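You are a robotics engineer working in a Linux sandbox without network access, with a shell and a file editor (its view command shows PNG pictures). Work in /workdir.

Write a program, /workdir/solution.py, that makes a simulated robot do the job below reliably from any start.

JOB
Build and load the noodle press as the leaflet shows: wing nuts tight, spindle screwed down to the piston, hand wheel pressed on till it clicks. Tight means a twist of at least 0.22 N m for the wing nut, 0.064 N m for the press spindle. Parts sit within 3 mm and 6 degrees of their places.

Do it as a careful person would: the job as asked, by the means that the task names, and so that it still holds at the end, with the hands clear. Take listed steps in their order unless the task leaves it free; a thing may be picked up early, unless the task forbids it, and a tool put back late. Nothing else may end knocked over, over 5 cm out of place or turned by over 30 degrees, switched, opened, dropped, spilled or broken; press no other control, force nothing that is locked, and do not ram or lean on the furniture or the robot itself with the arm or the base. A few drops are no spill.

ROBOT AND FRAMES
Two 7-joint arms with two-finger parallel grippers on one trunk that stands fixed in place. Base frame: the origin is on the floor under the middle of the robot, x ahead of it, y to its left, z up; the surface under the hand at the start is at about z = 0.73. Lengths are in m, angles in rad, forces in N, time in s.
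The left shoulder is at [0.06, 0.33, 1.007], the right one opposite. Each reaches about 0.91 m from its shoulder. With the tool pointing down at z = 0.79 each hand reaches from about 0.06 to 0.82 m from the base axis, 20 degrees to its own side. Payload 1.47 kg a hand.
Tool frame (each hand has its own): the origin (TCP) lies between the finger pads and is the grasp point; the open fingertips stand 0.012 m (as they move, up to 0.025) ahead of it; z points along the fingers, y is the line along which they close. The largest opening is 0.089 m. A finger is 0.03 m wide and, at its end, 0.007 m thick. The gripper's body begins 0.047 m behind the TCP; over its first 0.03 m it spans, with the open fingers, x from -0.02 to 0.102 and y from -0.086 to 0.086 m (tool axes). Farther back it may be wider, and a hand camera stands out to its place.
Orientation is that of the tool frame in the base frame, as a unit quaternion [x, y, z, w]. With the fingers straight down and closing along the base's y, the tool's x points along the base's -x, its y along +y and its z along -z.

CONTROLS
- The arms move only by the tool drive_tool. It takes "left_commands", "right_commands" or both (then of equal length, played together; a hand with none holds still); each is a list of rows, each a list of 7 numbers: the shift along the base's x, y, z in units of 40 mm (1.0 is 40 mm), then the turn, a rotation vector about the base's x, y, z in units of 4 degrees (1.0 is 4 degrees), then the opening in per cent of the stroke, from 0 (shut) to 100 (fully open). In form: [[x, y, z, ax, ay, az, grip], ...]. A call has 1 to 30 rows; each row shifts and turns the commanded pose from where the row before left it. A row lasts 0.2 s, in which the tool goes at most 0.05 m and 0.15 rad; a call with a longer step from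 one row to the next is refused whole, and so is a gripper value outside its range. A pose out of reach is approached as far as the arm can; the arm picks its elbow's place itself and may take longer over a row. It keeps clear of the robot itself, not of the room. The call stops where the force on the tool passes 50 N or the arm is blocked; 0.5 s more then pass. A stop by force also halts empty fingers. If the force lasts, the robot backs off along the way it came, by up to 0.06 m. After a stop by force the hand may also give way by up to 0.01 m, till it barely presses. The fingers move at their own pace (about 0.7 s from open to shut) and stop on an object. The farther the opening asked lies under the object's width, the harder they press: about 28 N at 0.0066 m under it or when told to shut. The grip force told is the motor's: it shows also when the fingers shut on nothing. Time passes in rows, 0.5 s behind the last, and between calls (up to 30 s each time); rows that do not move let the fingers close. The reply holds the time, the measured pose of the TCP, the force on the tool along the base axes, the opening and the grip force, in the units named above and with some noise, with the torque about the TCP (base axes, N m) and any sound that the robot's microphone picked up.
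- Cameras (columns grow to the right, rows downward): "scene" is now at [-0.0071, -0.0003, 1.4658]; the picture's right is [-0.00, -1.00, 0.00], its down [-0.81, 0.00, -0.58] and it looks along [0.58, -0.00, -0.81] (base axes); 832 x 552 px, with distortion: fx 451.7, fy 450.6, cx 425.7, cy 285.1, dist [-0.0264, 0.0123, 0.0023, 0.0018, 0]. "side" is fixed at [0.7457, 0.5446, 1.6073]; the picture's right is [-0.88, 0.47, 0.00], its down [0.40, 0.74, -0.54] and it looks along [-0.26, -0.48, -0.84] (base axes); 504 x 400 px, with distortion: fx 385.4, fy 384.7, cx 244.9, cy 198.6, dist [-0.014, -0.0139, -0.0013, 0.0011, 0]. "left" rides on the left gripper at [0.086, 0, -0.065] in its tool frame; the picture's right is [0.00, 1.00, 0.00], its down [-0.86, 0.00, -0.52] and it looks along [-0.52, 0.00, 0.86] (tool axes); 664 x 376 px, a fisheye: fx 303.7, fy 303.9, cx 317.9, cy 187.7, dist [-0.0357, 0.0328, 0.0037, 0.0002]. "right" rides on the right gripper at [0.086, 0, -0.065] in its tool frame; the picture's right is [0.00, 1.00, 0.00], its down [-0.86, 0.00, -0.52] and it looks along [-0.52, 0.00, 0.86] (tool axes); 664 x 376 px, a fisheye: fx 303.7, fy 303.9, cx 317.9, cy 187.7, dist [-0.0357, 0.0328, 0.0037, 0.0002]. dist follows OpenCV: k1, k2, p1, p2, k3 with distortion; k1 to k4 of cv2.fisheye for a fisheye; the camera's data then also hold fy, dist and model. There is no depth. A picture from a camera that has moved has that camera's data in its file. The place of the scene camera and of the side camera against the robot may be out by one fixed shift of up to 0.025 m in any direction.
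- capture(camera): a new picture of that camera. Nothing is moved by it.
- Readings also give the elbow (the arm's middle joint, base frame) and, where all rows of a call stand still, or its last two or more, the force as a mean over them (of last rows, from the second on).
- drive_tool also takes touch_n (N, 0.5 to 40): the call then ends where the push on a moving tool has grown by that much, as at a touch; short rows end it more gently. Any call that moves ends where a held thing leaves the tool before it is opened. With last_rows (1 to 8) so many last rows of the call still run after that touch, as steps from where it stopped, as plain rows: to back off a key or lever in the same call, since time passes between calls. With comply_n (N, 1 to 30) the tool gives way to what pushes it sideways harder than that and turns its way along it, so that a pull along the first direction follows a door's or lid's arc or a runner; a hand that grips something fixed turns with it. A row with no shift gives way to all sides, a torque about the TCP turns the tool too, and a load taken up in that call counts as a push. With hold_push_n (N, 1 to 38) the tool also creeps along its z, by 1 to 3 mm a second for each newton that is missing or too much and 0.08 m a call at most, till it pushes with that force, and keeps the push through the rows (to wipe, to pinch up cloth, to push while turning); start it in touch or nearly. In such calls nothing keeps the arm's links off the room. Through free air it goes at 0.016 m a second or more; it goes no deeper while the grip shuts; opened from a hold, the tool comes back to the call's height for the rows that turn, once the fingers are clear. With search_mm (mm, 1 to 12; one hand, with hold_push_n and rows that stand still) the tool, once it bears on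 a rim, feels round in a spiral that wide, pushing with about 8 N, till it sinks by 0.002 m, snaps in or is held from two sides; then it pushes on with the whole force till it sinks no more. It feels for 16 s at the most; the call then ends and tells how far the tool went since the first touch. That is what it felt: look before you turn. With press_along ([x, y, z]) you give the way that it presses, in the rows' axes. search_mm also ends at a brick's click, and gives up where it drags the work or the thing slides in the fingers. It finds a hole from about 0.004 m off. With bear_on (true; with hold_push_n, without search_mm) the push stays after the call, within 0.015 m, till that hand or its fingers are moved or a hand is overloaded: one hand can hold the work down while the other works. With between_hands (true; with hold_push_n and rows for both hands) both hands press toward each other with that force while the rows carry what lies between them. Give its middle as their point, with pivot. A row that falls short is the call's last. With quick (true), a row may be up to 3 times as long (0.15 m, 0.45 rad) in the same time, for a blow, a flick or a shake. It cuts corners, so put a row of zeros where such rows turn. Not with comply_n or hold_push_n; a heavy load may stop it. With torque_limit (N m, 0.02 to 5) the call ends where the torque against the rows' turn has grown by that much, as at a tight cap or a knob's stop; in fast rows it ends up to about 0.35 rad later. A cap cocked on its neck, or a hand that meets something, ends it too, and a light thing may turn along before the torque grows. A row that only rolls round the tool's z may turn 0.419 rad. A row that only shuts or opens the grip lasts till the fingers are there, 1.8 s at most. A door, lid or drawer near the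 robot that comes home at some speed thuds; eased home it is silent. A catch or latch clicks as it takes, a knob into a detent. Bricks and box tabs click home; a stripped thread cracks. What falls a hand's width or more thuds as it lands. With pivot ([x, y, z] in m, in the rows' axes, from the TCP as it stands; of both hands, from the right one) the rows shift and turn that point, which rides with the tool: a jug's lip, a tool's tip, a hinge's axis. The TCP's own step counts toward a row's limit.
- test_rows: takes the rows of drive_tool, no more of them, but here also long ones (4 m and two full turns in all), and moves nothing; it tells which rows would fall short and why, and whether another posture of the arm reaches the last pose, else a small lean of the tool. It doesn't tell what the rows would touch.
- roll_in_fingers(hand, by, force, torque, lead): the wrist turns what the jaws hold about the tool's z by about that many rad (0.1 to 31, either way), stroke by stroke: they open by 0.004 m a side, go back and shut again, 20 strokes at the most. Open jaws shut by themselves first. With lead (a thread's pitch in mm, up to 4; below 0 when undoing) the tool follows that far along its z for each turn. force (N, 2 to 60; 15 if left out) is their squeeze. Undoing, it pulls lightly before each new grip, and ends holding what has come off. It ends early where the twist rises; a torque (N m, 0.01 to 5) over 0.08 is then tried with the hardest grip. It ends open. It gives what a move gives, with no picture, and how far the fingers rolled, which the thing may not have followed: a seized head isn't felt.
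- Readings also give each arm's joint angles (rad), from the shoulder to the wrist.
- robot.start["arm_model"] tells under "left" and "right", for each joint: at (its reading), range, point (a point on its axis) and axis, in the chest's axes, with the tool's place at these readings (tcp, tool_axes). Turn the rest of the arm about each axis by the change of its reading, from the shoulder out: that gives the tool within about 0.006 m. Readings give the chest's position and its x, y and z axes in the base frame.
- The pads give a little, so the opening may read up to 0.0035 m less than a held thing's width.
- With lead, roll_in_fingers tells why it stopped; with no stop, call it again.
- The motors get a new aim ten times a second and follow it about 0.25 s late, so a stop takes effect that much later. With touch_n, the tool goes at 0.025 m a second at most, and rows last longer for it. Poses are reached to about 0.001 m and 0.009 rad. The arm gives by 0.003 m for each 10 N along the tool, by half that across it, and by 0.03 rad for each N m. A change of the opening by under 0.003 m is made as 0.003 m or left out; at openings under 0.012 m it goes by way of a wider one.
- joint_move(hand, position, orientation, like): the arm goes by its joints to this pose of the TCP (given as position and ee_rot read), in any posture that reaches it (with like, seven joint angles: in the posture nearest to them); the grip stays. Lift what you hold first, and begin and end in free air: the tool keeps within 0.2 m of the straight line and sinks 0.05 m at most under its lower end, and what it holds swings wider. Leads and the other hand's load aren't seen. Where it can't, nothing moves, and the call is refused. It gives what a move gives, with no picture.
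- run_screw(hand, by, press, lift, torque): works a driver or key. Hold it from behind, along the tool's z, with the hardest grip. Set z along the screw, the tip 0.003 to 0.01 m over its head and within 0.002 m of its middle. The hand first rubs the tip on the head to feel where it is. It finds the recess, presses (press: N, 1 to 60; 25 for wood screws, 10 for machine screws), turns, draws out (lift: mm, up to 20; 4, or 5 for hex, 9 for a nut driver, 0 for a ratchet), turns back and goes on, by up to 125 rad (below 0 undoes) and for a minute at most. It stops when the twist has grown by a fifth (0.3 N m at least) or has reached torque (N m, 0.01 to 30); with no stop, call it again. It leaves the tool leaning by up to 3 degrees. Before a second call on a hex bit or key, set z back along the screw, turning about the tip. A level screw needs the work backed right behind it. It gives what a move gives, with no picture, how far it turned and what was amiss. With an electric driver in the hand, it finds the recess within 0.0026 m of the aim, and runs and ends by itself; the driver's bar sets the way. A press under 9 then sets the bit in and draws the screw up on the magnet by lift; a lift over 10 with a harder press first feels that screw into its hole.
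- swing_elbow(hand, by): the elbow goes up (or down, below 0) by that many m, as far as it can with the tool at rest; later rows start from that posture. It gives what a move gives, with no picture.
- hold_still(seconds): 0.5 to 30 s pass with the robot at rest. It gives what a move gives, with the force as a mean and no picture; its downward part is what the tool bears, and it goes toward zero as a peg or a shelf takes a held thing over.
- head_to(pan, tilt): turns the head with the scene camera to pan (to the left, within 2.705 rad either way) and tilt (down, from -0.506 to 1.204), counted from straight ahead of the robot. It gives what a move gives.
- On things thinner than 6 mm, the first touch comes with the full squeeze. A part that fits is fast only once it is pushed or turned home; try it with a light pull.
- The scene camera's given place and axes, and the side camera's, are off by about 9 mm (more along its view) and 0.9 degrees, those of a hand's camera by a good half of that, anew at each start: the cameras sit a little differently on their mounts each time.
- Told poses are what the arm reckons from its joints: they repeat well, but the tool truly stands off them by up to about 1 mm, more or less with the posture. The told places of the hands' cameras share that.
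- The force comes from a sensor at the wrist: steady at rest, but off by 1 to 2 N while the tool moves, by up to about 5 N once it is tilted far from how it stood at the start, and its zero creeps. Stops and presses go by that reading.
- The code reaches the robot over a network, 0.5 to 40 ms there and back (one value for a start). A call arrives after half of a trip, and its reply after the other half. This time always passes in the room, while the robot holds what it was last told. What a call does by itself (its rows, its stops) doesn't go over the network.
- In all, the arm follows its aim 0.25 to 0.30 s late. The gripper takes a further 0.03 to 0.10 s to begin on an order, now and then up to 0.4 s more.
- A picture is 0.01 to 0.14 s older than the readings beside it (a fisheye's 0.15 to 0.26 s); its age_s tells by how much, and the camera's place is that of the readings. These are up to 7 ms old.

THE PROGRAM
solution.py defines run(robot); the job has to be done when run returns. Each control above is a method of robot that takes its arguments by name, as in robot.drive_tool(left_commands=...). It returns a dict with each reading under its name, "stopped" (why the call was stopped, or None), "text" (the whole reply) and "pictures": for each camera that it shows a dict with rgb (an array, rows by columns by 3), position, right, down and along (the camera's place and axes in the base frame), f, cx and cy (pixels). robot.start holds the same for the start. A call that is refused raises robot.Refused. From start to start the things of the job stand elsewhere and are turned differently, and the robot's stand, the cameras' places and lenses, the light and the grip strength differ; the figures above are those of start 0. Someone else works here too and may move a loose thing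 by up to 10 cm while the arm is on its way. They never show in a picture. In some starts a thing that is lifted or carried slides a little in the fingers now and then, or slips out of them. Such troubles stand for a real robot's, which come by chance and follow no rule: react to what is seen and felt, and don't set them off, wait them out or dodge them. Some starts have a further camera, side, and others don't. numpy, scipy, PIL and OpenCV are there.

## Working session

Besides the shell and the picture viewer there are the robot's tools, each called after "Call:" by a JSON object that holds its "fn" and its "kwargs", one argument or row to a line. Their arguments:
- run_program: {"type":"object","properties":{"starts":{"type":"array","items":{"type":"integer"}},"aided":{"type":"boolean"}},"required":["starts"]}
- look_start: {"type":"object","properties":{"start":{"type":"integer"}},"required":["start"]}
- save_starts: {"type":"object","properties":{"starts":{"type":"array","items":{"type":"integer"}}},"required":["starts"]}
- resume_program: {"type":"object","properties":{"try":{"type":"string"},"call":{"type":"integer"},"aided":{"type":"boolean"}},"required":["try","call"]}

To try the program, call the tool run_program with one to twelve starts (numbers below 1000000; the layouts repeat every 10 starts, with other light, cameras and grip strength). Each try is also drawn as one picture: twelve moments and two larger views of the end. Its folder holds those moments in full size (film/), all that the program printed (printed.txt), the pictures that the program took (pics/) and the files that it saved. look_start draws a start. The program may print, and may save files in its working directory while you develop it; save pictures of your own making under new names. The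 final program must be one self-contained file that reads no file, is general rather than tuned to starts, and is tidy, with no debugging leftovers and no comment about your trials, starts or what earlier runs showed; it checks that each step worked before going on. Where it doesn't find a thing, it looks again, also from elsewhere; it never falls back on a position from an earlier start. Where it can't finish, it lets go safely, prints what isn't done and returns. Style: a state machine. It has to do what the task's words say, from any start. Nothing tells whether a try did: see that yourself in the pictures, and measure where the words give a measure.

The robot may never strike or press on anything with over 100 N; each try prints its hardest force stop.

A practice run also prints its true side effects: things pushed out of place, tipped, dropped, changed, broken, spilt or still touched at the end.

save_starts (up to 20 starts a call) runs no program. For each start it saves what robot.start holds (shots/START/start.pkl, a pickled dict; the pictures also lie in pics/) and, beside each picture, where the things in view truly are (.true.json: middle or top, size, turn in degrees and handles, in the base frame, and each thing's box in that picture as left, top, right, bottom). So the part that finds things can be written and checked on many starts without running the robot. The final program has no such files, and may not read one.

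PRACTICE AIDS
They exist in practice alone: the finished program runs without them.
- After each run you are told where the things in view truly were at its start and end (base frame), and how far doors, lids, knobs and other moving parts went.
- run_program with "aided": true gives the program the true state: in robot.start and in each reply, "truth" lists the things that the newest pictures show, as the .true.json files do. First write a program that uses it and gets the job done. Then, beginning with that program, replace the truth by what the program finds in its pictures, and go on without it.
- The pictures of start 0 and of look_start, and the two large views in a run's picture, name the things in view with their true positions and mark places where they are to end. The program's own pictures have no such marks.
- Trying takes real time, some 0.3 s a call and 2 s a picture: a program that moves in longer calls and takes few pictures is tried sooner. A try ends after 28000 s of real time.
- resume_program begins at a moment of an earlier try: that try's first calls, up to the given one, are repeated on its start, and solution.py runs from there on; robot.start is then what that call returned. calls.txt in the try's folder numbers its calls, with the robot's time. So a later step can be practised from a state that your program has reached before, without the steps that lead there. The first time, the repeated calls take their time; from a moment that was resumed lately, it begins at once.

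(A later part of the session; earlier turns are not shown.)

```bash
cd /workdir && cat src/60_arm.py && cat src/80_steps.py && cat src/85_bench.py
```

```text
# ---------------------------------------------------------------- the arms

SHOULDER = np.array([0.06, 0.33, 1.007])
UPPER_ARM, FOREARM = 0.298, 0.351
ARM_SPAN, FULL_SPAN = 0.640, 0.645
WRIST_RANGE = np.radians(155)


class Trouble(Exception):
    """Something did not go as planned; the job takes stock and tries again."""


def pointing(position, heading, lean=0.0, roll=0.0):
    """A tool pose: the camera toward the heading, the gripper leaning toward the camera and rolled sideways."""
    return frame(position) @ turn("ZYX", heading, lean, 180 + roll)


def plumb(position, tool):
    """A tool pose that points straight down and closes along the same line as the given one."""
    return standing(*position, yaw_of(tool)) @ turn("y", 180)


def line(start, goal, step, turn_step=0.12):
    """The poses along the shortest way from the start to the goal, the start left out."""
    twist = np.r_[goal[:3, 3] - start[:3, 3], Rotation.from_matrix(goal[:3, :3] @ start[:3, :3].T).as_rotvec()]
    count = int(max(np.linalg.norm(twist[:3]) / step, np.linalg.norm(twist[3:]) / turn_step)) + 1
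    return [twisted(start, twist * (k + 1) / count) for k in range(count)]


class Arm:
    def __init__(self, robot, name, side):
        self.robot, self.name, self.side = robot, name, side
        self.shoulder = SHOULDER * (1, side, 1)
        self.opening, self.sounds = FULL_OPENING, ""
        self.read(robot.start)
        self.aim = self.pose
        picture = robot.start["pictures"][name]
        self.mount = frame((picture["position"] - self.pose[:3, 3]) @ camera_axes(picture))
        self.wood = np.median(View(picture, self.pose, self.width, self.mount).colours_over_table(), 0)

    def read(self, reply):
        self.reply = reply
        self.pose = frame(reply[f"{self.name}_position"], Rotation.from_quat(reply[f"{self.name}_ee_rot"]).as_matrix())
        self.width = reply[f"{self.name}_width"]
        self.squeeze = reply[f"{self.name}_finger_force"]
        self.force = np.array(reply.get(f"{self.name}_mean force", reply[f"{self.name}_contact_force"]))
        self.torque = np.array(reply[f"{self.name}_torque"])
        self.joints, self.elbow = reply[f"{self.name}_joint angles"], reply[f"{self.name}_elbow"]
        self.sounds += "".join(line for line in reply["text"].splitlines() if "heard" in line)

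    @property
    def wrist_roll(self):
        return np.degrees(self.posture(self.aim)[6])

    @property
    def drift(self):
        """How far the arm has left its plain posture as it worked: by an elbow that went sideways or a wrist that flipped."""
        return max(abs(self.joints[2]), abs(self.joints[4]) - 1.2, np.pi * (self.joints[5] < 0))

    def grips(self, grasp):
        return abs(self.width - (grasp.shut or grasp.width)) < 0.004 and self.squeeze > 1.2

    def wrist(self, tools):
        """Where the wrist's middle stands for these tool poses: it sits off the tool's axis, toward the shoulder."""
        along = tools[..., :3, 2]
        flange = tools[..., :3, 3] - 0.247 * along
        inward = self.shoulder - flange
        inward = inward - (inward * along).sum(-1, keepdims=True) * along
        return flange + 0.076 * inward / np.linalg.norm(inward, axis=-1, keepdims=True)

    def stretch(self, tools):
        return np.linalg.norm(self.wrist(tools) - self.shoulder, axis=-1)

    def bend(self, tools):
        """How well the tool, on its swing from straight down, stays out of line with the forearm: there the wrist may flip."""
        away, along = self.wrist(tools) - self.shoulder, tools[..., :3, 2]
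        span, ahead = np.linalg.norm(away, axis=-1), away[..., :2] @ (1, 1j)
        dip = np.arccos(np.clip((span ** 2 + FOREARM ** 2 - UPPER_ARM ** 2) / (2 * span * FOREARM), -1, 1)) - np.arcsin(away[..., 2] / span)
        level = along[..., :2] @ (1, 1j) * np.abs(ahead) / ahead
        return np.hypot(np.maximum(-level.real * np.sin(dip) - along[..., 2] * np.cos(dip), 0), level.imag)

    def bearing(self, tools):
        away = tools[..., :3, 3] - 0.247 * tools[..., :3, 2] - self.shoulder
        return np.arctan2(away[..., 1], away[..., 0])

    def posture(self, tools):
        """Tool poses as position, swing away from straight down and roll of the wrist."""
        along = tools[..., :3, 2]
        axis = np.cross(-UP, along)
        sine = np.linalg.norm(axis, axis=-1, keepdims=True) + 1e-12
        swing = axis / sine * np.arctan2(sine, -along[..., 2:])
        level = Rotation.from_rotvec(-swing).apply(np.array(tools[..., :3, 0]))
        roll = wrapped(np.arctan2(level[..., 1], level[..., 0]) - self.bearing(tools), 2 * np.pi)
        return np.concatenate([tools[..., :3, 3], swing, roll[..., None]], -1)

    def tool_in(self, posture):
        swung = frame(posture[:3], Rotation.from_rotvec(posture[3:6]).as_matrix())
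        return swung @ pointing((0, 0, 0), np.degrees(posture[6] + self.bearing(swung @ turn("x", 180))))

    def drawn_in(self, tool):
        """The pose, brought toward the shoulder as far as it takes to be in reach."""
        away = (self.wrist(tool) - self.shoulder) * (1, 1, 0)
        return shifted(tool, -1.1 * max(self.stretch(tool) - ARM_SPAN, 0) * away / np.linalg.norm(away))

    def climb(self, tool, height):
        """The poses from this one up to the height, as straight as the arm's reach allows."""
        return [tool, *(self.drawn_in(shifted(tool, up * UP)) for up in spaced(0, height - tool[2, 3], 0.03) if up > 0)]

    def sweep(self, start, goal):
        """The poses from the start to the goal on a way that never winds the wrist past its end."""
        first, last = self.posture(start), self.posture(goal)
        if gap(start, self.aim) < 0.3 and np.trace(start[:3, :3].T @ self.aim[:3, :3]) > 2.99:
            first[6] = self.side * self.joints[6] + wrapped(first[6] - self.side * self.joints[6], 2 * np.pi)
        change = last - first
        turning = np.linalg.norm(change[3:6]) + abs(change[6] + self.bearing(goal) - self.bearing(start))
        count = int(max(np.linalg.norm(change[:3]) / 0.035, turning / 0.125)) + 1
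        return [self.drawn_in(self.tool_in(first + change * k / count)) for k in range(1, count)] + [goal]

    def rows(self, poses):
        steps = zip([self.aim, *poses], poses)
        grip = float(np.clip(100 * self.opening / FULL_OPENING, 0, 100))
        return [[*((b[:3, 3] - a[:3, 3]) / 0.04).tolist(),
                 *(Rotation.from_matrix(b[:3, :3] @ a[:3, :3].T).as_rotvec(degrees=True) / 4).tolist(), grip] for a, b in steps]

    def drive(self, poses, **options):
        """Goes through the poses, a row for each; tells why the arm stopped on the way, if it did."""
        for first in range(0, len(poses), 30):
            batch = poses[first:first + 30]
            self.read(self.robot.drive_tool(**{f"{self.name}_commands": self.rows(batch)}, **options))
            self.aim = batch[-1]
            if self.reply["stopped"] or gap(self.aim, self.pose) > 0.012:
                self.aim = self.pose
                return self.reply["stopped"] or "the arm fell short"
        return None

    def follow(self, poses):
        """Goes through the poses in free air and comes to rest."""
        dense = [pose for a, b in zip([self.aim, *poses], poses) for pose in line(a, b, 0.045, 0.14)]
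        stopped = self.drive(dense + poses[-1:] * 3)
        if stopped:
            raise Trouble(stopped)
        self.aim = line(self.aim, self.pose, np.inf, np.inf)[0] if gap(self.aim, self.pose) > 0.003 else self.eased()

    def eased(self):
        """The aim, moved part of the way to the reading: the joints' coarse steps average out, a lasting offset does not."""
        turn_off = Rotation.from_matrix(self.pose[:3, :3] @ self.aim[:3, :3].T).as_rotvec()
        return twisted(self.aim, 0.35 * np.r_[self.pose[:3, 3] - self.aim[:3, 3], turn_off])

    def move(self, goal, step=0.015):
        self.follow(line(self.aim, goal, step, 0.08))

    def feel(self, goal, step, push=3.5):
        """Goes toward the goal until the tool touches something; tells whether it did."""
        stopped = self.drive(line(self.aim, goal, step, 0.03) + [goal], touch_n=push)
        if stopped and "force on the tool" not in stopped:
            raise Trouble(stopped)
        return bool(stopped)

    def with_roll(self, tool, degrees):
        """The pose, turned about the tool's axis till the wrist's roll is that many degrees."""
        return tool @ turn("z", np.degrees(self.posture(tool)[6]) - degrees)

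    def roll(self, degrees, pace, advance=0.0, **options):
        """Turns the tool about its own axis and moves it along it; tells why it stopped early, if it did."""
        shares = (*spaced(0, 1, pace / abs(degrees))[1:], 1, 1)
        return self.drive([self.aim @ frame(share * advance * UP) @ turn("z", share * degrees) for share in shares], **options)

    def lift_elbow(self):
        self.read(self.robot.swing_elbow(hand=self.name, by=0.4))

    def straighten_out(self, goal):
        """Goes by the joints to a pose in free air near the shoulder, and into the plain posture."""
        like = np.array([-self.side * self.bearing(goal), -0.6, 0, 2.2, 0, 1.55, self.side * self.posture(goal)[6]])
        self.read(self.robot.joint_move(hand=self.name, position=goal[:3, 3].tolist(), like=like.tolist(),
                                        orientation=Rotation.from_matrix(goal[:3, :3]).as_quat().tolist()))
        self.aim = self.pose

    def resting_twist(self):
        """The torque about the upright, as the mean of a few readings at rest."""
        twists = [self.torque[2]]
        for _ in range(2):
            self.drive([self.aim])
            twists.append(self.torque[2])
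        return np.mean(twists)

    def set_opening(self, opening):
        self.opening = min(opening, FULL_OPENING)
        self.drive([self.aim] * 3)

    def look(self):
        picture = self.robot.capture(camera=self.name)["pictures"][self.name]
        return View(picture, self.pose, self.width, self.mount, self.wood)


# ---------------------------------------------------------------- the leaflet's steps

@dataclass(frozen=True)
class Step:
    """One part to put in place. In the frame of the part that receives it: its place, and the height of the mouth.
    It may be let slide so far, and be aimed by so much play toward the press's axis.
    A part with a catch stops that high over its place and is screwed or pressed from there.
    The push is that with which it feels for the mouth."""
    kind: str
    receiver: str
    place: tuple
    mouth: float
    slide: float = 0.0
    play: float = 0.0
    catch: float = 0.0
    push: float = 3.5


def leaflet_steps():
    tip, yoke = ROD_TOP + 0.003, PLATE + 0.050
    bridge = yoke + EYE + 0.070

    def on_rods(kind, z, **more):
        return [Step(kind, "base", (side * ROD_X, ROD_Y, z), tip, **more) for side in SIDES]

    return [Step("bowl", "base", (0, ROD_Y, PLATE), RING_TOP),
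            Step("copper die", "base", (-DIE_X, DIE_Y, PLATE), RING_TOP),
            Step("black die", "base", (DIE_X, DIE_Y, PLATE), RING_TOP),
            Step("sieve", "bowl", (0, 0, 0.005), 0.012, play=0.003),
            *on_rods("short pillar", PLATE, slide=0.06),
            Step("yoke", "base", (0, ROD_Y, yoke), tip, slide=0.01),
            Step("brass die", "yoke", (0, 0, 0), EYE, slide=0.003, play=0.0004),
            Step("seal", "brass die", (0, 0, 0.012), 0.024, slide=0.014, play=0.0004),
            Step("barrel", "brass die", (0, 0, 0.016), 0.024, play=0.0004),
            Step("dough", "barrel", (0, 0, -0.012), 0.050, slide=0.04, play=0.0004),
            Step("piston", "barrel", (0, 0, 0.036), 0.050, slide=0.01, play=0.0004),
            *on_rods("long pillar", yoke + EYE, slide=0.02),
            Step("bridge", "base", (0, ROD_Y, bridge), tip),
            *on_rods("wing nut", bridge + EYE, catch=0.008),
            Step("spindle", "bridge", (0, 0, -0.006), 0.020, catch=0.008),
            Step("wheel", "spindle", (0, 0, 0.064), 0.075, catch=0.004, push=8.0)]


@dataclass(frozen=True)
class Thread:
    """How a part is screwed home. In degrees: the whole turn, that of a stroke and that of a row. The height of the
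    fingertips over the part's place, and the opening that clears it. The twists at which it bears and is tight."""
    whole: float
    stroke: float
    pace: float
    tips: float
    clear: float
    bearing: float
    tight: float


THREADS = {"wing nut": Thread(2100, 180, 22, 0.0035, 0.056, 0.15, 0.42),
           "spindle": Thread(1400, 270, 12, 0.0510, 0.044, 0.09, 0.16)}


# ---------------------------------------------------------------- what is known of the table

STOCK = {"base": 1, "stand": 1, "yoke": 1, "bridge": 1, "bowl": 1, "sieve": 1, "brass die": 1, "copper die": 1,
         "black die": 1, "wheel": 1, "seal": 1, "barrel": 1, "long pillar": 2, "short pillar": 2, "piston": 1,
         "dough": 1, "wing nut": 2, "spindle": 1}
SPINDLE_AT_REST = 80
TILTS = np.array([0, 20, 35, 60, 75, 90])


def upright(thing, z):
    return standing(*thing.middle[:2], z, yaw_of(thing.pose))


def resting(shape, tilt, spin):
    """The pose in which the shape, spun about its own axis and tilted, touches a table under the origin."""
    pose = turn("YZ", tilt, spin)
    return shifted(pose, -np.r_[carry(pose, shape.middle)[:2], carry(pose, shape.skin)[:, 2].min()])


class Bench:
    """The things of the job, those of them that are built into the press, and points on all other things."""

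    def __init__(self):
        self.things, self.built, self.clutter = [], [], np.zeros((0, 3))

    def named(self, kind):
        return next((thing for thing in self.built + self.things if thing.kind == kind), None)

    def loose(self, kind):
        return [thing for thing in self.things if thing.kind == kind and thing not in self.built and not thing.missing]

    def besides(self, thing):
        return [other for other in self.things if other is not thing]

    def obstacles(self, without=None):
        return Obstacles(np.vstack([np.zeros((1, 3)), *(other.skin for other in self.besides(without))]))

    def planner(self, thing):
        return Planner(thing, self.besides(thing), self.clutter)

    def burden(self, thing):
        """A loose part that lies on the thing, or else the thing itself."""
        lifted = thing.skin + 0.012 * UP
        return next((other for kind in PATCHES for other in self.loose(kind)
                     if other is not thing and other.holds(lifted, 0.001).any()), thing)

    def place(self, step):
        """Where the step's part is to stand."""
        base = self.named("base").pose
        spot = carry(self.named(step.receiver).pose, step.place)
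        inward = (carry(base, (0, ROD_Y, 0)) - spot) * (0.5, 0.5, 0)
        return standing(*(spot + inward * min(1, step.play / (np.linalg.norm(inward) + 1e-9))), yaw_of(base))

    def seat(self, step):
        place = self.place(step)
        turns = range(0, 360, 180 if step.kind in ("yoke", "bridge") else 15)
        poses = np.array([shifted(place, step.catch * UP) @ turn("z", yaw) for yaw in turns])
        return Seat(poses, place[2, 3] - step.place[2] + step.mouth, step.slide)

    def offset(self, thing, step):
        """How far the thing is from the step's place: to the side, upward, and in tilt."""
        away, tilt = thing.middle - carry(self.place(step), thing.shape.middle), tilt_of(thing.pose)
        return np.linalg.norm(away[:2]), away[2], min(tilt, 180 - tilt) if thing.kind in REVERSIBLE else tilt

    def free_seats(self, thing, most_tilt):
        """Seats on the bare table, well within the reach of both hands; the most upright and the best first.
        In the last of them the thing lies as it does now."""
        others = self.obstacles(thing).sparse
        spots = grid(spaced(0.33, 0.62, 0.02), spaced(-0.34, 0.34, 0.02), [TABLE])
        free = cKDTree(np.vstack([others.points, self.clutter])[:, :2]).query(spots[:, :2])[0]
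        far = np.linalg.norm(np.abs(spots) - SHOULDER * (1, -1, 1), axis=1)
        costs = np.maximum(far - 0.66, 0) + 0.1 * np.linalg.norm(spots - thing.middle, axis=1) - 2 * np.minimum(free, 0.11)
        chosen = []
        for _ in range(6):
            chosen.append(spots[costs.argmin()])
            costs[np.linalg.norm(spots - chosen[-1], axis=1) < 0.07] = np.inf
        tilts = [SPINDLE_AT_REST] if thing.kind == "spindle" else sorted({*TILTS[TILTS <= most_tilt], round(tilt_of(thing.pose))})
        for tilt, spot in itertools.product(tilts, chosen):
            rests = [resting(thing.shape, tilt, spin) for spin in range(0, 360, 90 if tilt else 360)]
            poses = np.array([standing(*spot, yaw) @ rest for yaw in range(0, 360, 15) for rest in rests])
            poses = poses[others.distances(thing.shape, poses).min(1) > 0.02]
            if len(poses):
                yield Seat(poses, poses[0, 2, 3] + 0.002, 0.014, final=False, on_press=False)

    def doubt_press(self):
        """After a knock the press may stand elsewhere, so it has to be found anew."""
        for base in self.loose("base"):
            base.missing = True

    def move_press(self, pose):
        base = self.named("base")
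        change = pose @ np.linalg.inv(base.pose)
        for thing in (base, *self.built):
            thing.pose = change @ thing.pose

    def sight_press(self, views, receiver, known):
        """Measures the base anew, with all that stands on it, and then the part that receives the next one.
        Where the base is not in clear sight, that part alone shows that the press has not moved."""
        base, receiver = self.named("base"), self.named(receiver)
        for reach in (0.002, 0.005):
            seen = tracked(base, views, known, reach)
            base_seen = seen.score > 0.44
            if base_seen:
                self.move_press(seen.pose)
                break
        if receiver is not base:
            seen = tracked(receiver, views, known, 0.002, SLIDING)
            if base_seen and seen.score > 0.6 * sure(receiver.kind):
                receiver.pose = seen.pose
        if not base_seen and seen.score < 0.6 * sure(receiver.kind):
            self.doubt_press()
            raise Trouble("the press is not where it was")

    def take_stock(self, views, area):
        """Checks the loose things in the area against the views, and looks there for those that are missing."""
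        for thing in self.things:
            inside = all(low < at < high for at, (low, high) in zip(thing.middle, area))
            if inside and thing.kind != "leaflet" and thing not in self.built:
                self.check_on(thing, views)
        chart = Chart(views, area)
        for kind, count in STOCK.items():
            known = [thing for thing in self.things if not thing.missing]
            for new in find(kind, count - sum(thing.kind == kind for thing in known), chart, known):
                lost = [thing for thing in self.things if thing.kind == kind and thing.missing]
                if not lost:
                    self.things.append(new)
                self.update(min(lost or [new], key=lambda thing: gap(thing.pose, new.pose)), new)

    def check_on(self, thing, views):
        known = [other for other in self.things if not other.missing]
        seen = fitted(thing, views, known, 0.003)
        if seen.score < 0.5 and thing.kind in PATCHES:
            seen = max(seen, fitted(thing, views, known, 0.008, FREE), key=lambda fit: fit.score + 0.05 * (fit is seen))
        thing.missing = True
        if seen.score > sure(thing.kind):
            self.update(thing, seen)

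    def update(self, thing, seen):
        if thing.kind == "base":
            self.move_press(seen.pose)
        thing.pose, thing.missing = shifted(seen.pose, seen.sunk * UP), False
        for floor in (TABLE, TABLE + PLATE):
            if tilt_of(thing.pose) < 4 and abs(thing.pose[2, 3] - floor) < 0.003:
                thing.pose = upright(thing, floor)
```

```bash
cd /workdir && cat src/70_plan.py && cat devtail.py
```

```text
# ---------------------------------------------------------------- grasps

@dataclass(frozen=True)
class Patch:
    """Where the pads may press on a part: a rectangle across the closing line, in the part's frame turned by the yaw.
    The pads must cover the least height of it; from the side, the fingertips reach past it by the depth.
    A soft part has an opening of its own to shut to."""
    width: float
    zs: tuple
    xs: tuple = (0.0, 0.0)
    y: float = 0.0
    yaw: float = 0.0
    roll: float = 0.0
    cost: float = 0.0
    least: float = 0.0045
    depth: float = 0.008
    shut: float = 0.0
    rough: bool = False


@dataclass(frozen=True, eq=False)
class Grasp:
    """The tool's pose in the part's frame. A rough grasp will do to move the part, but not to fit it."""
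    pose: np.ndarray
    width: float
    cost: float
    shut: float = 0.0
    rough: bool = False
    by_wall: bool = False


def bar_patches(nearest):
    return [Patch(0.021, (0.001, EYE), (x - 0.014, x + 0.014), roll=roll, cost=5 * abs(x), least=least, rough=bool(roll))
            for middle in (nearest, 0.063) for x in (-middle, middle) for roll, least in ((0, 0.005), (-11, 0.003), (11, 0.003))]


REVERSIBLE = ("short pillar", "long pillar", "barrel", "dough", "piston", "seal", "yoke")
FITTED_FROM_ABOVE = ("wing nut", "spindle", "wheel")
DIE_PATCHES = [Patch(0.052, (0.0135, 0.024)), Patch(0.041, (0.0, 0.011), cost=1.0, rough=True)]
PATCHES = {
    "bowl": [Patch(0.006, (0.014, 0.029), y=side * 0.0405, roll=-side * 12) for side in SIDES] + [Patch(0.079, (0.003, 0.016), cost=1.0, rough=True)],
    "sieve": [Patch(0.059, (0.005, 0.038))],
    "short pillar": [Patch(0.0246, (0.015, 0.050))],
    "long pillar": [Patch(0.0246, (0.030, 0.070))],
    "yoke": bar_patches(0.047),
    "bridge": [*bar_patches(0.034), Patch(0.032, (0.0125, 0.020), yaw=90, least=0.0035, rough=True),
               *[Patch(0.032, (0.002, 0.020), roll=roll, cost=abs(roll) / 25, least=0.008, rough=True) for roll in (-20, 0, 20)]],
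    "brass die": DIE_PATCHES,
    "copper die": DIE_PATCHES,
    "black die": DIE_PATCHES,
    "seal": [Patch(0.040, (-0.006, 0.004), yaw=90, least=0.007, shut=0.017, rough=True)],
    "barrel": [Patch(0.040, (0.015, 0.050))],
    "dough": [Patch(0.032, (0.025, 0.046), shut=0.0272)],
    "piston": [Patch(0.033, (0.004, 0.024))],
    "wing nut": [Patch(0.018, (0.0015, 0.010), least=0.003),
                 *[Patch(0.041, (0.009, 0.021), yaw=yaw, cost=0.5, depth=0.004, rough=True) for yaw in (80, 90, 100)]],
    "spindle": [Patch(0.028, (0.052, 0.064)), Patch(0.012, (0.010, 0.048), cost=1.0, rough=True)],
    "wheel": [Patch(0.058, (0.002, 0.013))],
}

# The seal keeps its shape only when taken by its wall, one finger inside it, whose corners then bear on the ring.
WALL_WIDTH = 0.0112
WALL_GRASP = Grasp(pointing((0, 0.020 - WALL_WIDTH / 2, 0.0015 + fingertip(WALL_WIDTH)), 0), WALL_WIDTH, 1.0, by_wall=True)


def covered_height(patch, tips):
    """How much of the patch the pads cover with the fingertips at this pose: its mean height, on the worse side."""
    xs, zs = spaced(*patch.xs, 0.002), spaced(*patch.zs, 0.0005)
    local = carry(np.linalg.inv(tips), grid(patch.y + patch.width / 2 * np.array(SIDES), xs, zs)[:, [1, 0, 2]])
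    covered = (np.abs(local[:, 0]) < 0.0145) & (local[:, 2] < -PAD_SETBACK) & (local[:, 2] > -0.03)
    return np.ptp(patch.zs) * covered.reshape(2, -1).mean(1).min()


@functools.cache
def grasps(kind, fallen):
    """All the ways to hold a part, the surest first. The more of a patch the pads cover, the surer the hold."""
    found, itself = [WALL_GRASP] * (kind == "seal"), Obstacles(SHAPES[kind].skin)
    widest = 180 if fallen else 112.5 if SHAPES[kind].round else 52.5
    leans = np.arange(-widest, widest + 1, 7.5)
    for patch in PATCHES[kind]:
        tall = np.ptp(patch.zs) > 0.025
        for lean, aside, height in itertools.product(leans, [0] if tall else [0, -0.007, 0.007, -0.011, 0.011],
                                                     np.arange(*patch.zs, 0.006 if tall else 0.002)):
            deeper = min(patch.depth, 0.4 * patch.width) * (55 < abs(lean) < 125)
            tips = pointing((np.mean(patch.xs), patch.y, height), 0, lean, patch.roll) @ frame((aside, 0, deeper))
            pose = turn("z", patch.yaw) @ tips @ frame((0, 0, -fingertip(patch.width)))
            covered = covered_height(patch, tips)
            if covered > patch.least and itself.room(pose[None], patch.width + 0.005).min() > 0.0005:
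                rough = patch.rough or (kind in FITTED_FROM_ABOVE and (lean, aside) != (0, 0))
                found.append(Grasp(pose, patch.width, patch.cost + 3 * np.exp(-covered / 0.007) + 25 * abs(aside), patch.shut, rough))
    return sorted(found, key=lambda grasp: grasp.cost)


def alike_poses(kind, pose):
    """The poses in which the part looks the same as in this one."""
    shape, poses = SHAPES[kind], [pose]
    if kind in REVERSIBLE and tilt_of(pose) > 45:
        poses.append(pose @ frame(shape.high[2] * UP) @ turn("x", 180))
    if shape.round and tilt_of(pose) > 5:
        poses = [pose @ turn("z", np.degrees(np.arctan2(pose[2, 1], pose[2, 0]))) for pose in poses]
    return np.array([pose @ turn("z", yaw) for pose in poses for yaw in range(0, 360, 15 if shape.round else 180)])


# ---------------------------------------------------------------- room to move

ROOMY, SAFE = 0.025, 0.012
HOVER = 0.07
GROUND = 0.0012
CRUISING_HEIGHT = TABLE + 0.125


class Obstacles:
    """Points on everything that the hand must keep clear of."""

    def __init__(self, points):
        self.points = points

    def around(self, place, radius=0.25):
        return Obstacles(self.points[(np.abs(self.points - place).max(1) < radius) | (self.points[:, 2] > TABLE + 0.15)])

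    def sparse(self):
        cells = np.floor(self.points / 0.012).astype(int) @ (1, 1000, 1000000)
        return Obstacles(self.points[np.unique(cells, return_index=True)[1]])

    def distances(self, shape, poses, most=ROOMY):
        """For each pose of the shape and each of its solids: how far it is at least from the nearest point."""
        local = (self.points - poses[:, None, :3, 3]) @ poses[:, :3, :3]
        close = np.ones(local.shape[:2], bool)
        for axis in range(3):
            close &= (local[..., axis] > shape.low[axis] - most) & (local[..., axis] < shape.high[axis] + most)
        least, local, counts = np.full((len(poses), len(shape.solids)), most), local[close], close.sum(1)
        if len(local):
            distances = np.column_stack([solid.distance(local) for solid in shape.solids])
            least[counts > 0] = np.minimum.reduceat(distances, (np.cumsum(counts) - counts)[counts > 0]).clip(max=most)
        return least

    def room(self, tools, opening, most=ROOMY):
        """For each tool pose: the room around the fingers, and that around the rest of the hand."""
        distances = self.distances(hand_shape(round(1000 * opening)), tools, most)
        return np.column_stack([distances[:, FINGERS].min(1), np.delete(distances, FINGERS, 1).min(1)])

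    def passable(self, tools, opening):
        """A quick test that rules out the tool poses in which the hand is plainly in the way."""
        rooms = np.minimum(self.sparse.room(tools, opening, 0.005), ground_room(tools, opening) - (GROUND, 0.004))
        return (rooms > (0, 0.004)).all(1)

    def forearm_room(self, arm, tool):
        wrist, tall = arm.wrist(tool), self.sparse.points[self.sparse.points[:, 2] > TABLE + 0.06]
        joints = np.array([carry(tool, (0, 0, -0.2)), carry(tool, (0, 0, -0.26)),
                           *(wrist + share * (arm.shoulder - wrist) for share in (0, 0.1, 0.2, 0.3, 0.4))])
        return min(np.sqrt(((tall[:, None] - joints) ** 2).sum(2).min(initial=1)), joints[:, 2].min() - TABLE) - 0.06


def ground_room(tools, opening):
    """For each tool pose: how high the fingers and the rest of the hand stand over the table."""
    vertices = [solid.vertices for solid in hand_shape(round(1000 * opening)).solids]
    lowest = np.column_stack([(tools[:, 2, :3] @ corners.T).min(1) for corners in vertices]) + tools[:, 2, 3:] - TABLE
    return np.column_stack([lowest[:, FINGERS].min(1), np.delete(lowest, FINGERS, 1).min(1)])


def tightness(fingers, body):
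    """The cost of so little room around the hand."""
    if fingers < 0.001 or body < 0.004:
        return np.inf
    return 0.6 * max(1 - fingers / 0.005, 0) ** 2 + 2.5 * max(1 - body / 0.02, 0) ** 2


def strain(arm, tools):
    """The cost of these tool poses for the arm."""
    postures, stretch = arm.posture(tools), arm.stretch(tools)
    swing, roll = np.degrees(np.linalg.norm(postures[:, 3:6], axis=1)), np.abs(postures[:, 6])
    outward = ((tools[:, :3, 3] - arm.shoulder) * tools[:, :3, 2])[:, :2].sum(1)
    across = np.maximum(-arm.side * tools[:, 1, 3], 0)
    cost = (across + 0.4 * (swing / 45) ** 2 + 1.5 * np.maximum(1 - (ARM_SPAN - stretch) / 0.03, 0) ** 2
            + 0.2 * (roll / WRIST_RANGE) ** 4 + 2 * np.maximum(-outward, 0) + 2 * np.maximum(0.35 - stretch, 0)
            + 2.5 * np.maximum(1 - arm.bend(tools) / 0.5, 0))
    return np.where((stretch < ARM_SPAN) & (stretch > 0.22) & (roll < WRIST_RANGE) & (swing < 80), cost, np.inf)


@dataclass
class Stance:
    """How the hand takes or leaves a part: the part's pose, how wide the fingers stand and how far the part is let fall."""
    cost: float
    part: np.ndarray = None
    opening: float = 0.0
    drop: float = 0.0


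@dataclass
class Plan:
    arm: Arm
    thing: Thing
    grasp: Grasp
    take: Stance
    leave: Stance
    seat: "Seat"


@dataclass
class Seat:
    """Where a part is to go: the poses it may have there, the height at which it first meets what receives it,
    and how far it may be let slide down the rest of the way. From a seat that is not final it is taken again."""
    poses: np.ndarray
    mouth: float
    slide: float = 0.0
    final: bool = True
    on_press: bool = True


def backed_off(tool, distance):
    return tool @ frame((0, 0, -distance))


class Planner:
    """Chooses the arm and the grasp with which one thing is taken from where it is and left at a seat."""

    def __init__(self, thing, others, clutter):
        self.thing = thing
        self.others = Obstacles(np.vstack([other.skin for other in others]))
        self.near = self.others.around(thing.middle)
        self.itself = Obstacles(thing.skin)
        self.clutter = Obstacles(clutter).around(thing.middle)
        self.poses = alike_poses(thing.kind, thing.pose)
        self.fallen = thing.kind not in REVERSIBLE and tilt_of(thing.pose) > (100 if thing.shape.round else 45)
        for stand in others:
            if (thing.kind, stand.kind) == ("seal", "stand") and tilt_of(thing.pose) < 5 and thing.middle[2] > TABLE + RIB:
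                # Shut across its rib, the fingers would pull the seal off balance.
                self.poses = np.array([standing(*thing.pose[:3, 3], yaw_of(stand.pose) + yaw) for yaw in (0, 180)])
        self.taking = functools.cache(self.taking)

    def cost_to_take(self, arm, tool, width, opening):
        way = np.array([backed_off(tool, distance) for distance in (0, 0.02, 0.045, HOVER)])
        if arm.stretch(way).max() > FULL_SPAN:
            return np.inf
        overhead = np.array([shifted(end, height * UP) for end in way[[0, -1]] for height in (0.035, 0.07, 0.11)])
        fingers, body = np.vstack([self.near.room(way, opening), self.near.room(way[:1], width),
                                   self.near.sparse.room(overhead, opening), self.itself.room(way, opening) + (0.001, 0.008)]).min(0)
        body = min(body, *(self.near.forearm_room(arm, end) for end in way[[0, -1]]))
        return tightness(fingers, body) + 2 * np.clip(1 - self.clutter.room(way[:1], opening).min() / 0.008, 0, 1)

    def taking(self, arm, grasp):
        tools = self.poses @ grasp.pose
        costs, best = strain(arm, tools), Stance(np.inf)
        order = np.argsort(costs)[:np.isfinite(costs).sum()]
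        for k in order[self.near.passable(tools[order], grasp.width)]:
            for spare in (0.011,) if grasp.by_wall else (0.022, 0.012):
                cost, opening = costs[k] + 30 * (0.022 - spare), min(grasp.width + spare, FULL_OPENING)
                if cost < best.cost - 0.05:
                    cost += self.cost_to_take(arm, tools[k], grasp.width, opening)
                    best = min(best, Stance(cost, self.poses[k], opening), key=lambda stance: stance.cost)
        return best

    @staticmethod
    def cost_to_leave(near, arm, tool, width, opening, rise):
        down = np.array([shifted(tool, height * UP) for height in spaced(0, rise, 0.025)])
        away = np.array([backed_off(tool, distance) for distance in (0, 0.02, 0.05)])
        if arm.stretch(away).max() > FULL_SPAN:
            return np.inf
        fingers, body = np.vstack([near.room(down, width), near.room(away, opening)]).min(0)
        return tightness(fingers, min(body, near.forearm_room(arm, tool)))

    def leaving(self, arm, grasp, seat, near, budget):
        tools, best = seat.poses @ grasp.pose, Stance(budget)
        rise = seat.mouth - seat.poses[0, 2, 3] + 0.03
        costs = np.maximum(strain(arm, tools), strain(arm, frame(rise * UP) @ tools))
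        opening = min(grasp.width + 0.009, FULL_OPENING)
        drops = np.array([drop for drop in DROPS if drop <= seat.slide])
        order = np.argsort(costs)[:(costs < budget).sum()]
        for k in order[near.passable(frame(drops[-1] * UP) @ tools[order], grasp.width)][:8]:
            raised = np.array([shifted(tools[k], drop * UP) for drop in drops])
            clear = near.passable(raised, grasp.width) if costs[k] < best.cost - 0.05 else []
            for drop, tool in list(zip(drops[clear], raised[clear]))[:3]:
                cost = costs[k] + 30 * drop
                if cost < best.cost - 0.05:
                    cost += self.cost_to_leave(near, arm, tool, grasp.width, opening, rise - drop)
                    best = min(best, Stance(cost, seat.poses[k], opening, drop), key=lambda stance: stance.cost)
        return best

    def plan(self, arms, seat, failed=(), limit=7.0):
        """The cheapest plan under the limit, or None. The pairs of an arm and a grasp that have failed cost more."""
        near, best = self.others.around(seat.poses[0, :3, 3] + 0.05 * UP), None
        usable = [grasp for grasp in grasps(self.thing.kind, self.fallen) if not (grasp.rough and seat.final)]
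        if not usable:
            return None
        held = np.array([grasp.pose for grasp in usable])
        options = []
        for arm in arms:
            taking, leaving = (strain(arm, (poses @ held[:, None]).reshape(-1, 4, 4)).reshape(len(held), -1).min(1)
                               for poses in (self.poses, seat.poses))
            holding = [grasp.cost + min(failed.count((arm, grasp)), 2) for grasp in usable]
            options += zip(holding + taking + leaving, holding, leaving, itertools.repeat(arm), usable)
        for least, holding, leaving, arm, grasp in sorted(options, key=lambda option: option[0]):
            if least >= limit:
                break
            take = self.taking(arm, grasp)
            if holding + take.cost + leaving >= limit:
                continue
            leave = self.leaving(arm, grasp, seat, near, limit - holding - take.cost)
            if leave.part is not None:
                best = Plan(arm, self.thing, grasp, take, leave, seat)
                limit = 0.9 * (holding + take.cost + leave.cost) - 0.1
        return best

    def promise(self, arms, shift):
        """How much room the thing has after this shift, less how far it is out of easy reach."""
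        way = np.array([shifted(self.thing.pose, share * shift) for share in spaced(0, 1, 0.2)])
        free, tidy = (things.distances(self.thing.shape, way, 0.05).min(1) for things in (self.near, self.clutter))
        if free.min() < min(free[0] - 0.0015, 0.002) or tidy.min() < min(tidy[0], 0):
            return -np.inf
        end = self.thing.middle + shift
        far = min(np.linalg.norm(end - arm.shoulder) for arm in arms)
        return min(free[-1], tidy[-1] + 0.02) - 1.5 * np.maximum((far - 0.72, abs(end[1]) - 0.3, 0.36 - end[0]), 0).sum()

    def pushers(self, heading):
        """Tool poses with the shut fingers behind the thing, as it is to go toward the heading, and how far behind."""
        skin, ahead = self.thing.skin, carry(turn("z", heading), (1, 0, 0))
        swings = [np.eye(4)] + [turn("ZYZ", yaw, swing, -yaw) for swing in (20, 40, 60) for yaw in range(0, 360, 45)]
        tools = np.array([swing @ pointing((0, 0, 0), heading + yaw) @ frame(-fingertip(0) * UP)
                          for swing in swings for yaw in range(0, 360, 90)])
        tools[:, 2, 3] += skin[:, 2].min() - TABLE - ground_room(tools, 0)[:, 0]
        rear = self.thing.middle * (1, 1, 0) + ahead * ((skin - self.thing.middle) @ ahead).min()
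        for behind, height in itertools.product((0.012, 0.021, 0.033), (0.0018, 0.009, 0.017)):
            if height < 0.7 * np.ptp(skin[:, 2]):
                yield frame(rear - behind * ahead + height * UP) @ tools, behind

    def pushing(self, arms):
        """A plan, with no seat, to push the thing toward the open; or None. Chance varies it from try to try."""
        shifts = [(heading, length, carry(turn("z", heading), (1, 0, 0))) for heading in range(0, 360, 20) for length in (0.03, 0.06)]
        promises = np.array([self.promise(arms, length * ahead) for _, length, ahead in shifts]) + 0.004 * noise(len(shifts))
        for k in np.argsort(-promises)[:np.isfinite(promises).sum()]:
            (heading, length, ahead), options = shifts[k], []
            for (starts, behind), arm in itertools.product(self.pushers(heading), arms):
                stroke = (length + behind - 0.01) * ahead
                costs = np.maximum(strain(arm, starts), strain(arm, frame(stroke) @ starts)) + 30 * behind + 60 * starts[:, 2, 3]
                options += [(cost, arm, start, stroke) for cost, start in zip(costs, starts) if np.isfinite(cost)]
            for _, arm, start, stroke in sorted(options, key=lambda option: option[0]):
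                way = np.array([shifted(start, share * stroke) for share in (0, 0.5, 1)])
                if not (self.near.passable(way, 0).all() and self.itself.passable(way[:1], 0).all()):
                    continue
                if self.cost_to_take(arm, start, 0, 0) + sum(self.cost_to_leave(self.near, arm, tool, 0, 0, 0.05) for tool in way) < 4:
                    pose = self.thing.pose
                    return Plan(arm, self.thing, Grasp(np.linalg.inv(pose) @ start, 0, 0), Stance(0, pose), Stance(0, shifted(pose, stroke)), None)
        return None


DROPS = (0.0, 0.003, 0.006, 0.010, 0.014, 0.018, 0.022, 0.026, 0.030, 0.035, 0.040, 0.050, 0.060)


def clearance(arm, obstacles, opening, load=None):
    """A function that gives the least room around the forearm, the hand and its load (shape, pose in hand) along tool poses."""
    def room(*way):
        tools = np.array([way[0], *(pose for a, b in zip(way, way[1:]) for pose in line(a, b, 0.02, 0.1))])
        carried = obstacles.sparse.distances(load[0], tools @ load[1]).min() if load else ROOMY
        return min(obstacles.sparse.room(tools, opening).min(), ground_room(tools, opening).min(), carried,
                   *(obstacles.forearm_room(arm, tool) for tool in tools))

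    return room


def route(arm, goal, room, lowest):
    """The lowest way to the goal that leaves room. Only its rise and its descent may be as tight as its ends are."""
    start, ways = arm.aim, []
    first, last = (min(0.022, room(end) - 0.002) for end in (start, goal))
    direct = max(min(first, last), 0.002)
    for height in [0.0] * (gap(start, goal) < 0.05) + list(np.arange(lowest, 1.1, 0.035)):
        rise, descent = arm.climb(start, height), arm.climb(goal, height)[::-1]
        across = arm.sweep(rise[-1], descent[0])
        rooms = np.array([room(*rise), room(rise[-1], *across), room(*descent)])
        lack = ((first, 0.022 if height else direct, last) - rooms).max()
        if (rooms >= np.minimum((first, direct, max(last, 0)), (0.004, 0.006, 0.004))).all():
            ways.append((lack, rise[1:] + across + descent[1:]))
            if lack <= 0:
                break
    if not ways:
        raise Trouble("there is no free way for the hand")
    return min(ways, key=lambda way: way[0])[1]




# ================= DEV
import pickle, time, traceback, os
np.set_printoptions(precision=2, suppress=True, linewidth=200)
cv2.setNumThreads(1)
import ctypes
    for _f in ('scipy_openblas_set_num_threads64_', 'scipy_openblas_set_num_threads', 'openblas_set_num_threads'):
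        if hasattr(ctypes.CDLL(_l), _f): getattr(ctypes.CDLL(_l), _f)(1)
LOG = open('log.txt', 'w', buffering=1)
def log(*a): LOG.write(' '.join(map(str, a)) + '\n')
class Proxy:
    def __init__(s, r, n=0): s.r = r; s.n = n; s.start = dict(r.start, pictures=pickle.load(open('/workdir/shots/0/start.pkl', 'rb'))['pictures']) if RESUME else r.start; s.Refused = r.Refused; s.t = r.start['time']; s.truth = None
    def __getattr__(s, name):
        if name.startswith('__'): raise AttributeError(name)
        f = getattr(s.r, name)
        def call(**k):
            s.n += 1
            try: r = f(**k)
            except s.Refused as e: log(f'  #{s.n} {name} REFUSED', e); raise
            h = k.get('hand') or ('left' if 'left_commands' in k else 'right')
            if name == 'capture': log(f'  #{s.n} capture'); s.truth = r.get('truth')
            elif name == 'test_rows': log(f'  #{s.n} test', r['text'][:300].replace('\n', ' '))
            else:
                s.t = r['time']
                extra = [l for l in r['text'].split('\n') if not l.startswith(('left_', 'right_', 'time', 'chest', 'head', 'stopped', 'stops so far')) and 'joints allow' not in l]
                o = {a: b for a, b in k.items() if not a.endswith('commands')}
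                log(f"  #{s.n} t{r['time']:.0f} {'' if name == 'drive_tool' else name} {h[0]} n{len(k.get(h + '_commands', []))} {o or ''}", r[h + '_position'], 'F', r.get(h + '_mean force', r[h + '_contact_force']), 'T', r[h + '_torque'], 'w', r[h + '_width'], r[h + '_finger_force'], 'q', np.degrees(np.array(r[h + '_joint angles'])[[0, 1, 2, 4, 6]]).round().astype(int), (r['stopped'] or '')[:70], *extra)
            return r
        return call
LOOKS = []
TN = {'noodle press base':'base','noodle bowl':'bowl','bamboo sieve':'sieve','ring yoke':'yoke','press bridge':'bridge','red seal':'seal','brass barrel':'barrel','rice dough':'dough','wooden piston':'piston'}
_look = Arm.look
def look(self):
    v = _look(self); v.n = self.robot.n; T = self.robot.truth
    LOOKS.append(dict(n=v.n, arm=self.name, tool=v.tool, opening=v.opening, mount=self.mount, state=getattr(JOB, 'now', ''), kind=JOB.plan and JOB.plan.thing.kind, held=None if JOB.held is None else JOB.held.copy(), things=[(t.kind, t.pose.copy()) for t in JOB.bench.things], truth=T))
    if T and JOB.plan and JOB.now not in ('search', 'survey', 'approach'):
        th = JOB.plan.thing if JOB.held is None else JOB.in_hand
        ds = [(np.array(t['centre']) - th.middle) * 1e3 for t in (T['things'] if isinstance(T, dict) else T) if TN.get(t['name'], t['name']) == th.kind and 'centre' in t]
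        if ds: log('    truth-belief', min(ds, key=np.linalg.norm).round(1))
    return v
Arm.look = look
_fitted = fitted
def fitted(thing, views, known, reach, freedoms=None, least_colour=0.0):
    r = _fitted(thing, views, known, reach, freedoms, least_colour)
    if JOB.now not in ('survey', 'search') or (JOB.plan and thing is JOB.plan.thing): log(f'    fit {thing.kind} {r.score:.2f} d', (r.pose[:3, 3] - thing.pose[:3, 3]) * 1e3, 'rot', Rotation.from_matrix(r.pose[:3, :3] @ thing.pose[:3, :3].T).as_rotvec(degrees=True), 'at', r.pose[:3, 3].round(4).tolist())
    return r
_sight_hold = Job.sight_hold
def sight_hold(self, view, held, reach):
    r = _sight_hold(self, view, held, reach)
    log(f'    inhand {r.kind} {reach} {r.score:.2f} d', (r.pose[:3, 3] - held[:3, 3]) * 1e3, 'rot', Rotation.from_matrix(r.pose[:3, :3] @ held[:3, :3].T).as_rotvec(degrees=True))
    return r
Job.sight_hold = sight_hold
def desc(arm, t):
    p = arm.posture(t); return f"sw{np.degrees(np.linalg.norm(p[3:6])):.0f} r{np.degrees(p[6]):.0f} s{arm.stretch(t):.3f} b{arm.bend(t):.2f}"
def snapshot(job):
    B = job.bench
    return dict(things=[(t.kind, t.pose) for t in B.things], clutter=B.clutter, placed=[B.things.index(t) for t in B.built], fastened=job.fastened, mounts=[a.mount for a in job.arms], woods=[a.wood for a in job.arms], aims=[a.aim for a in job.arms], openings=[a.opening for a in job.arms], n=job.robot.n)
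def restore(job, d):
    B = job.bench; B.things = [Thing(k, p) for k, p in d['things']]; B.clutter = d['clutter']; B.built = [B.things[i] for i in d.get('placed', [])]
    job.fastened = d.get('fastened', False); job.robot.n = d.get('n', 0)
    for a, m in zip(job.arms, d['mounts']): a.mount = m
    for a, m in zip(job.arms, d.get('woods', [])): a.wood = m
    for a, aim, o in zip(job.arms, d.get('aims', []), d.get('openings', [])): a.aim, a.opening = aim, o
SNAPS = []
def wrap(name):
    f = getattr(Job, name)
    def g(self):
        self.now = name; t0 = time.process_time(); n0 = self.robot.n; done = len(self.bench.built)
        if name == 'choose':
            SNAPS.append(snapshot(self)); save()
            if done >= STOP or self.robot.t - self.robot.start['time'] > TMAX: return self.finish
        log(f'{name} [{done}] {self.step.kind} #{self.robot.n}')
        try: r = f(self)
        except Trouble as e: log('  TROUBLE', e); raise
        if name == 'choose' and self.plan:
            p = self.plan; G = p.grasp.pose; tip = carry(G, (0, 0, fingertip(p.grasp.width))); z = G[:3, 2]
            log(f"  PLAN {p.thing.kind} {'D' if not p.seat else 'F' if p.seat.final else 'P' if p.seat.on_press else 'S'} {p.arm.name} cost {p.grasp.cost+p.take.cost+p.leave.cost:.1f} ({p.grasp.cost:.1f} {p.take.cost:.1f} {p.leave.cost:.1f}) w {p.grasp.width} lean {np.degrees(np.arctan2(-z[0],-z[2])):.0f}/{np.degrees(np.arcsin(z[1])):.0f} tip {(tip*1e3).round()} drop {p.leave.drop} | {desc(p.arm,p.take.part@G)} | {desc(p.arm,p.leave.part@G)} cpu {time.process_time()-t0:.1f}")
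        if name in ('insert', 'screw', 'tighten'):
            d = (self.in_hand.pose - self.plan.leave.part)[:3, 3] * 1e3
            log(f'    height {self.plan.thing.kind}{"" if name == "insert" else " " + name} {d[2]:.1f} drop {self.plan.leave.drop*1e3} off', d[:2], 'calls', self.robot.n - n0, 'offset', np.array(self.bench.offset(self.in_hand, self.step)) * (1e3, 1e3, 1))
        if name in ('survey', 'search'): log('  found', [(t.kind, 'MISSING' if t.missing else '', t.middle.round(3).tolist(), round(tilt_of(t.pose))) for t in self.bench.things if name == 'survey' or t.missing or t is self.plan.thing], f'cpu {time.process_time()-t0:.1f}')
        return r
    g.__name__ = name
    setattr(Job, name, g)
for _n in STATES:
    if hasattr(Job, _n): wrap(_n)
def save(): pickle.dump(dict(snaps=SNAPS, looks=LOOKS), open('dev.pkl', 'wb'))
def which(robot):
    import glob
    P = {int(f.split('/')[-2]): pickle.load(open(f, 'rb'))['pictures']['scene']['position'] for f in glob.glob('/workdir/shots/*/start.pkl')}
    return min(P, key=lambda k: np.abs(np.subtract(P[k], robot.start['pictures']['scene']['position'])).sum())
def print(*a): log('PRINT', *a)
def run(robot):
    import builtins
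    log(os.getcwd())
    global JOB
    JOB = job = Job(Proxy(robot)); job.now = ''
    try:
        state = None
        if PRELOAD:
            job.k = which(robot); restore(job, pickle.load(open(f'/workdir/tmp/pre_{job.k}.pkl', 'rb'))); state = job.choose
        job.steps = [s for s in job.steps if s.kind not in SKIP]
        if RESUME:
            ds = [d for f in RESUME for d in pickle.load(open(f'/workdir/runs/{f}/dev.pkl', 'rb'))['snaps']]
            d = min(ds, key=lambda d: sum(np.abs(a.pose - aim).sum() for a, aim in zip(job.arms, d['aims'])))
            restore(job, d); state = job.choose
        EXPERIMENT(job, state) if EXPERIMENT else job.run(state)
    except Exception:
        traceback.print_exc(file=LOG); builtins.print(traceback.format_exc()[-600:])
    save(); builtins.print('done', len(job.bench.built), 't', job.robot.t, 'cpu', round(time.process_time()), 'MB', __import__('resource').getrusage(0).ru_maxrss // 1024)
```

```bash
cd /workdir && cat x_seal.py; cut -c1-220 runs/035_start72/log.txt | head -30; sed -n '/^def lines/,/^$/p' src/50_find.py; grep -n "def tracked" -A22 src/50_find.py
```

```text
def EXPERIMENT(job, state):
    arm = job.arms[1]; arm.aim = arm.pose; job.arms[0].aim = job.arms[0].pose
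    for w in (0.0215, 0.025, 0.029, 0.033, 0.037, 0.041, 0.0445, 0.041, 0.037, 0.033):
        arm.set_opening(w)
        job.now = f'w{w}'
        arm.look()
    for h in (0.004, 0.02):
        arm.move(shifted(arm.aim, h * UP), 0.003)
        arm.look()
/workdir/runs/035_start72
  #253 t484  r n3  [0.5582, -0.0482, 0.8317] F [0.31, 0.33, 0.41] T [-0.04, 0.03, -0.01] w 0.0213 0.1 q [  1  33  34 -22  -3] 
  #254 capture
  #255 t485  r n3  [0.558, -0.048, 0.8317] F [-0.18, 0.78, 0.4] T [-0.04, 0.05, -0.01] w 0.0248 0.1 q [  1  33  34 -22  -3] 
  #256 capture
  #257 t486  r n3  [0.5578, -0.0477, 0.8318] F [-0.85, 1.46, 0.43] T [-0.04, 0.06, -0.01] w 0.0288 0.0 q [  1  33  34 -22  -3] 
  #258 capture
  #259 t487  r n3  [0.558, -0.048, 0.8317] F [-0.02, 0.56, 0.25] T [-0.04, 0.05, -0.02] w 0.0328 0.0 q [  1  33  34 -22  -3] 
  #260 capture
  #261 t489  r n3  [0.558, -0.048, 0.8317] F [0.28, 0.25, 0.17] T [-0.04, 0.04, -0.01] w 0.0367 0.0 q [  1  33  34 -22  -3] 
  #262 capture
  #263 t490  r n3  [0.558, -0.0479, 0.8317] F [0.28, 0.25, 0.17] T [-0.04, 0.04, -0.02] w 0.0408 0.1 q [  1  33  34 -22  -3] 
  #264 capture
  #265 t492  r n3  [0.558, -0.0479, 0.8317] F [0.29, 0.25, 0.19] T [-0.03, 0.04, -0.02] w 0.0447 0.1 q [  1  33  34 -22  -3] 
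  #266 capture
  #267 t493  r n3  [0.5579, -0.0479, 0.8317] F [0.28, 0.25, 0.19] T [-0.05, 0.03, -0.02] w 0.0408 0.0 q [  1  33  34 -22  -3] 
  #268 capture
  #269 t494  r n3  [0.5579, -0.048, 0.8317] F [0.3, 0.26, 0.2] T [-0.05, 0.04, -0.02] w 0.0367 0.0 q [  1  33  34 -22  -3] 
  #270 capture
  #271 t495  r n3  [0.558, -0.0479, 0.8317] F [0.3, 0.25, 0.21] T [-0.03, 0.03, -0.02] w 0.0328 0.0 q [  1  33  34 -22  -3] 
  #272 capture
  #273 t497  r n5  [0.5573, -0.0482, 0.8356] F [0.22, 0.23, 0.33] T [-0.03, 0.03, -0.02] w 0.0328 0.0 q [  0  32  34 -22  -3] 
  #274 capture
  #275 t499  r n10  [0.5578, -0.0485, 0.8558] F [0.2, 0.22, 0.36] T [-0.03, 0.04, -0.02] w 0.0328 0.1 q [  0  31  35 -21  -4] 
  #276 capture
def lines(ring, cup, view):
    """Whether the view shows the ring's colour rather than the cup's where the ring should lie in it."""
    points = ring.skin[ring.shape.skin[:, 2] > ring.shape.high[2] - 0.0005]
    pixels = view.project(points)
    tints = view.tint(sampled(view.smooth, pixels)[view.covers(pixels) & ~cup.shape.hides(cup.pose, points, view.eye)])
    own, other = (likeness(tints, thing.shape.solids[0].colour) for thing in (ring, cup))
    return len(tints) > 10 and (own > other).mean() > 0.38

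158:def tracked(thing, views, known, reach, freedoms=None):
159-    """As fitted, for a thing that is known to be about there: the hand's shadow may have changed its colour."""
160-    return fitted(thing, views, known, reach, freedoms, least_colour=0.6)
161-
162-
163-def plausible(thing, known):
164-    """Whether the thing would rest steadily, without sharing its room with the table or with a known thing."""
165-    skin = thing.skin
166-    near = [other for other in known if np.linalg.norm(other.middle - thing.middle) < other.shape.radius + thing.shape.radius]
167-    borne = np.any([skin[:, 2] < TABLE + 0.0035] + [other.holds(skin, 0.0035) for other in near], 0)
168-    if not borne.any() or thing.sunk > 0.004:
169-        return False
170-    steady = cv2.pointPolygonTest(cv2.convexHull(np.float32(skin[borne, :2])), skin[:, :2].mean(0), True) > -0.005
171-    return steady and not any(o.holds(skin, -0.0015).mean() > 0.04 or o.holds(skin, 0.001).mean() > 0.4 for o in near)
172-
173-
174-def by_rims(kind, chart, known):
175-    """Upright candidates, from the circles of their top faces."""
176-    shape = SHAPES[kind]
177-    floors = [TABLE, TABLE + RIB] if kind == "seal" else [TABLE]
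178-    places = [place for floor in floors for place in chart.circles(shape.solids[0], floor, 14 if kind == "base" else 9)]
179-    poses = [frame(place) if shape.round else chart.headings(shape, place) for place in places]
180-    return [fitted(Thing(kind, pose), chart.views, known, 0.003) for pose in poses]
```

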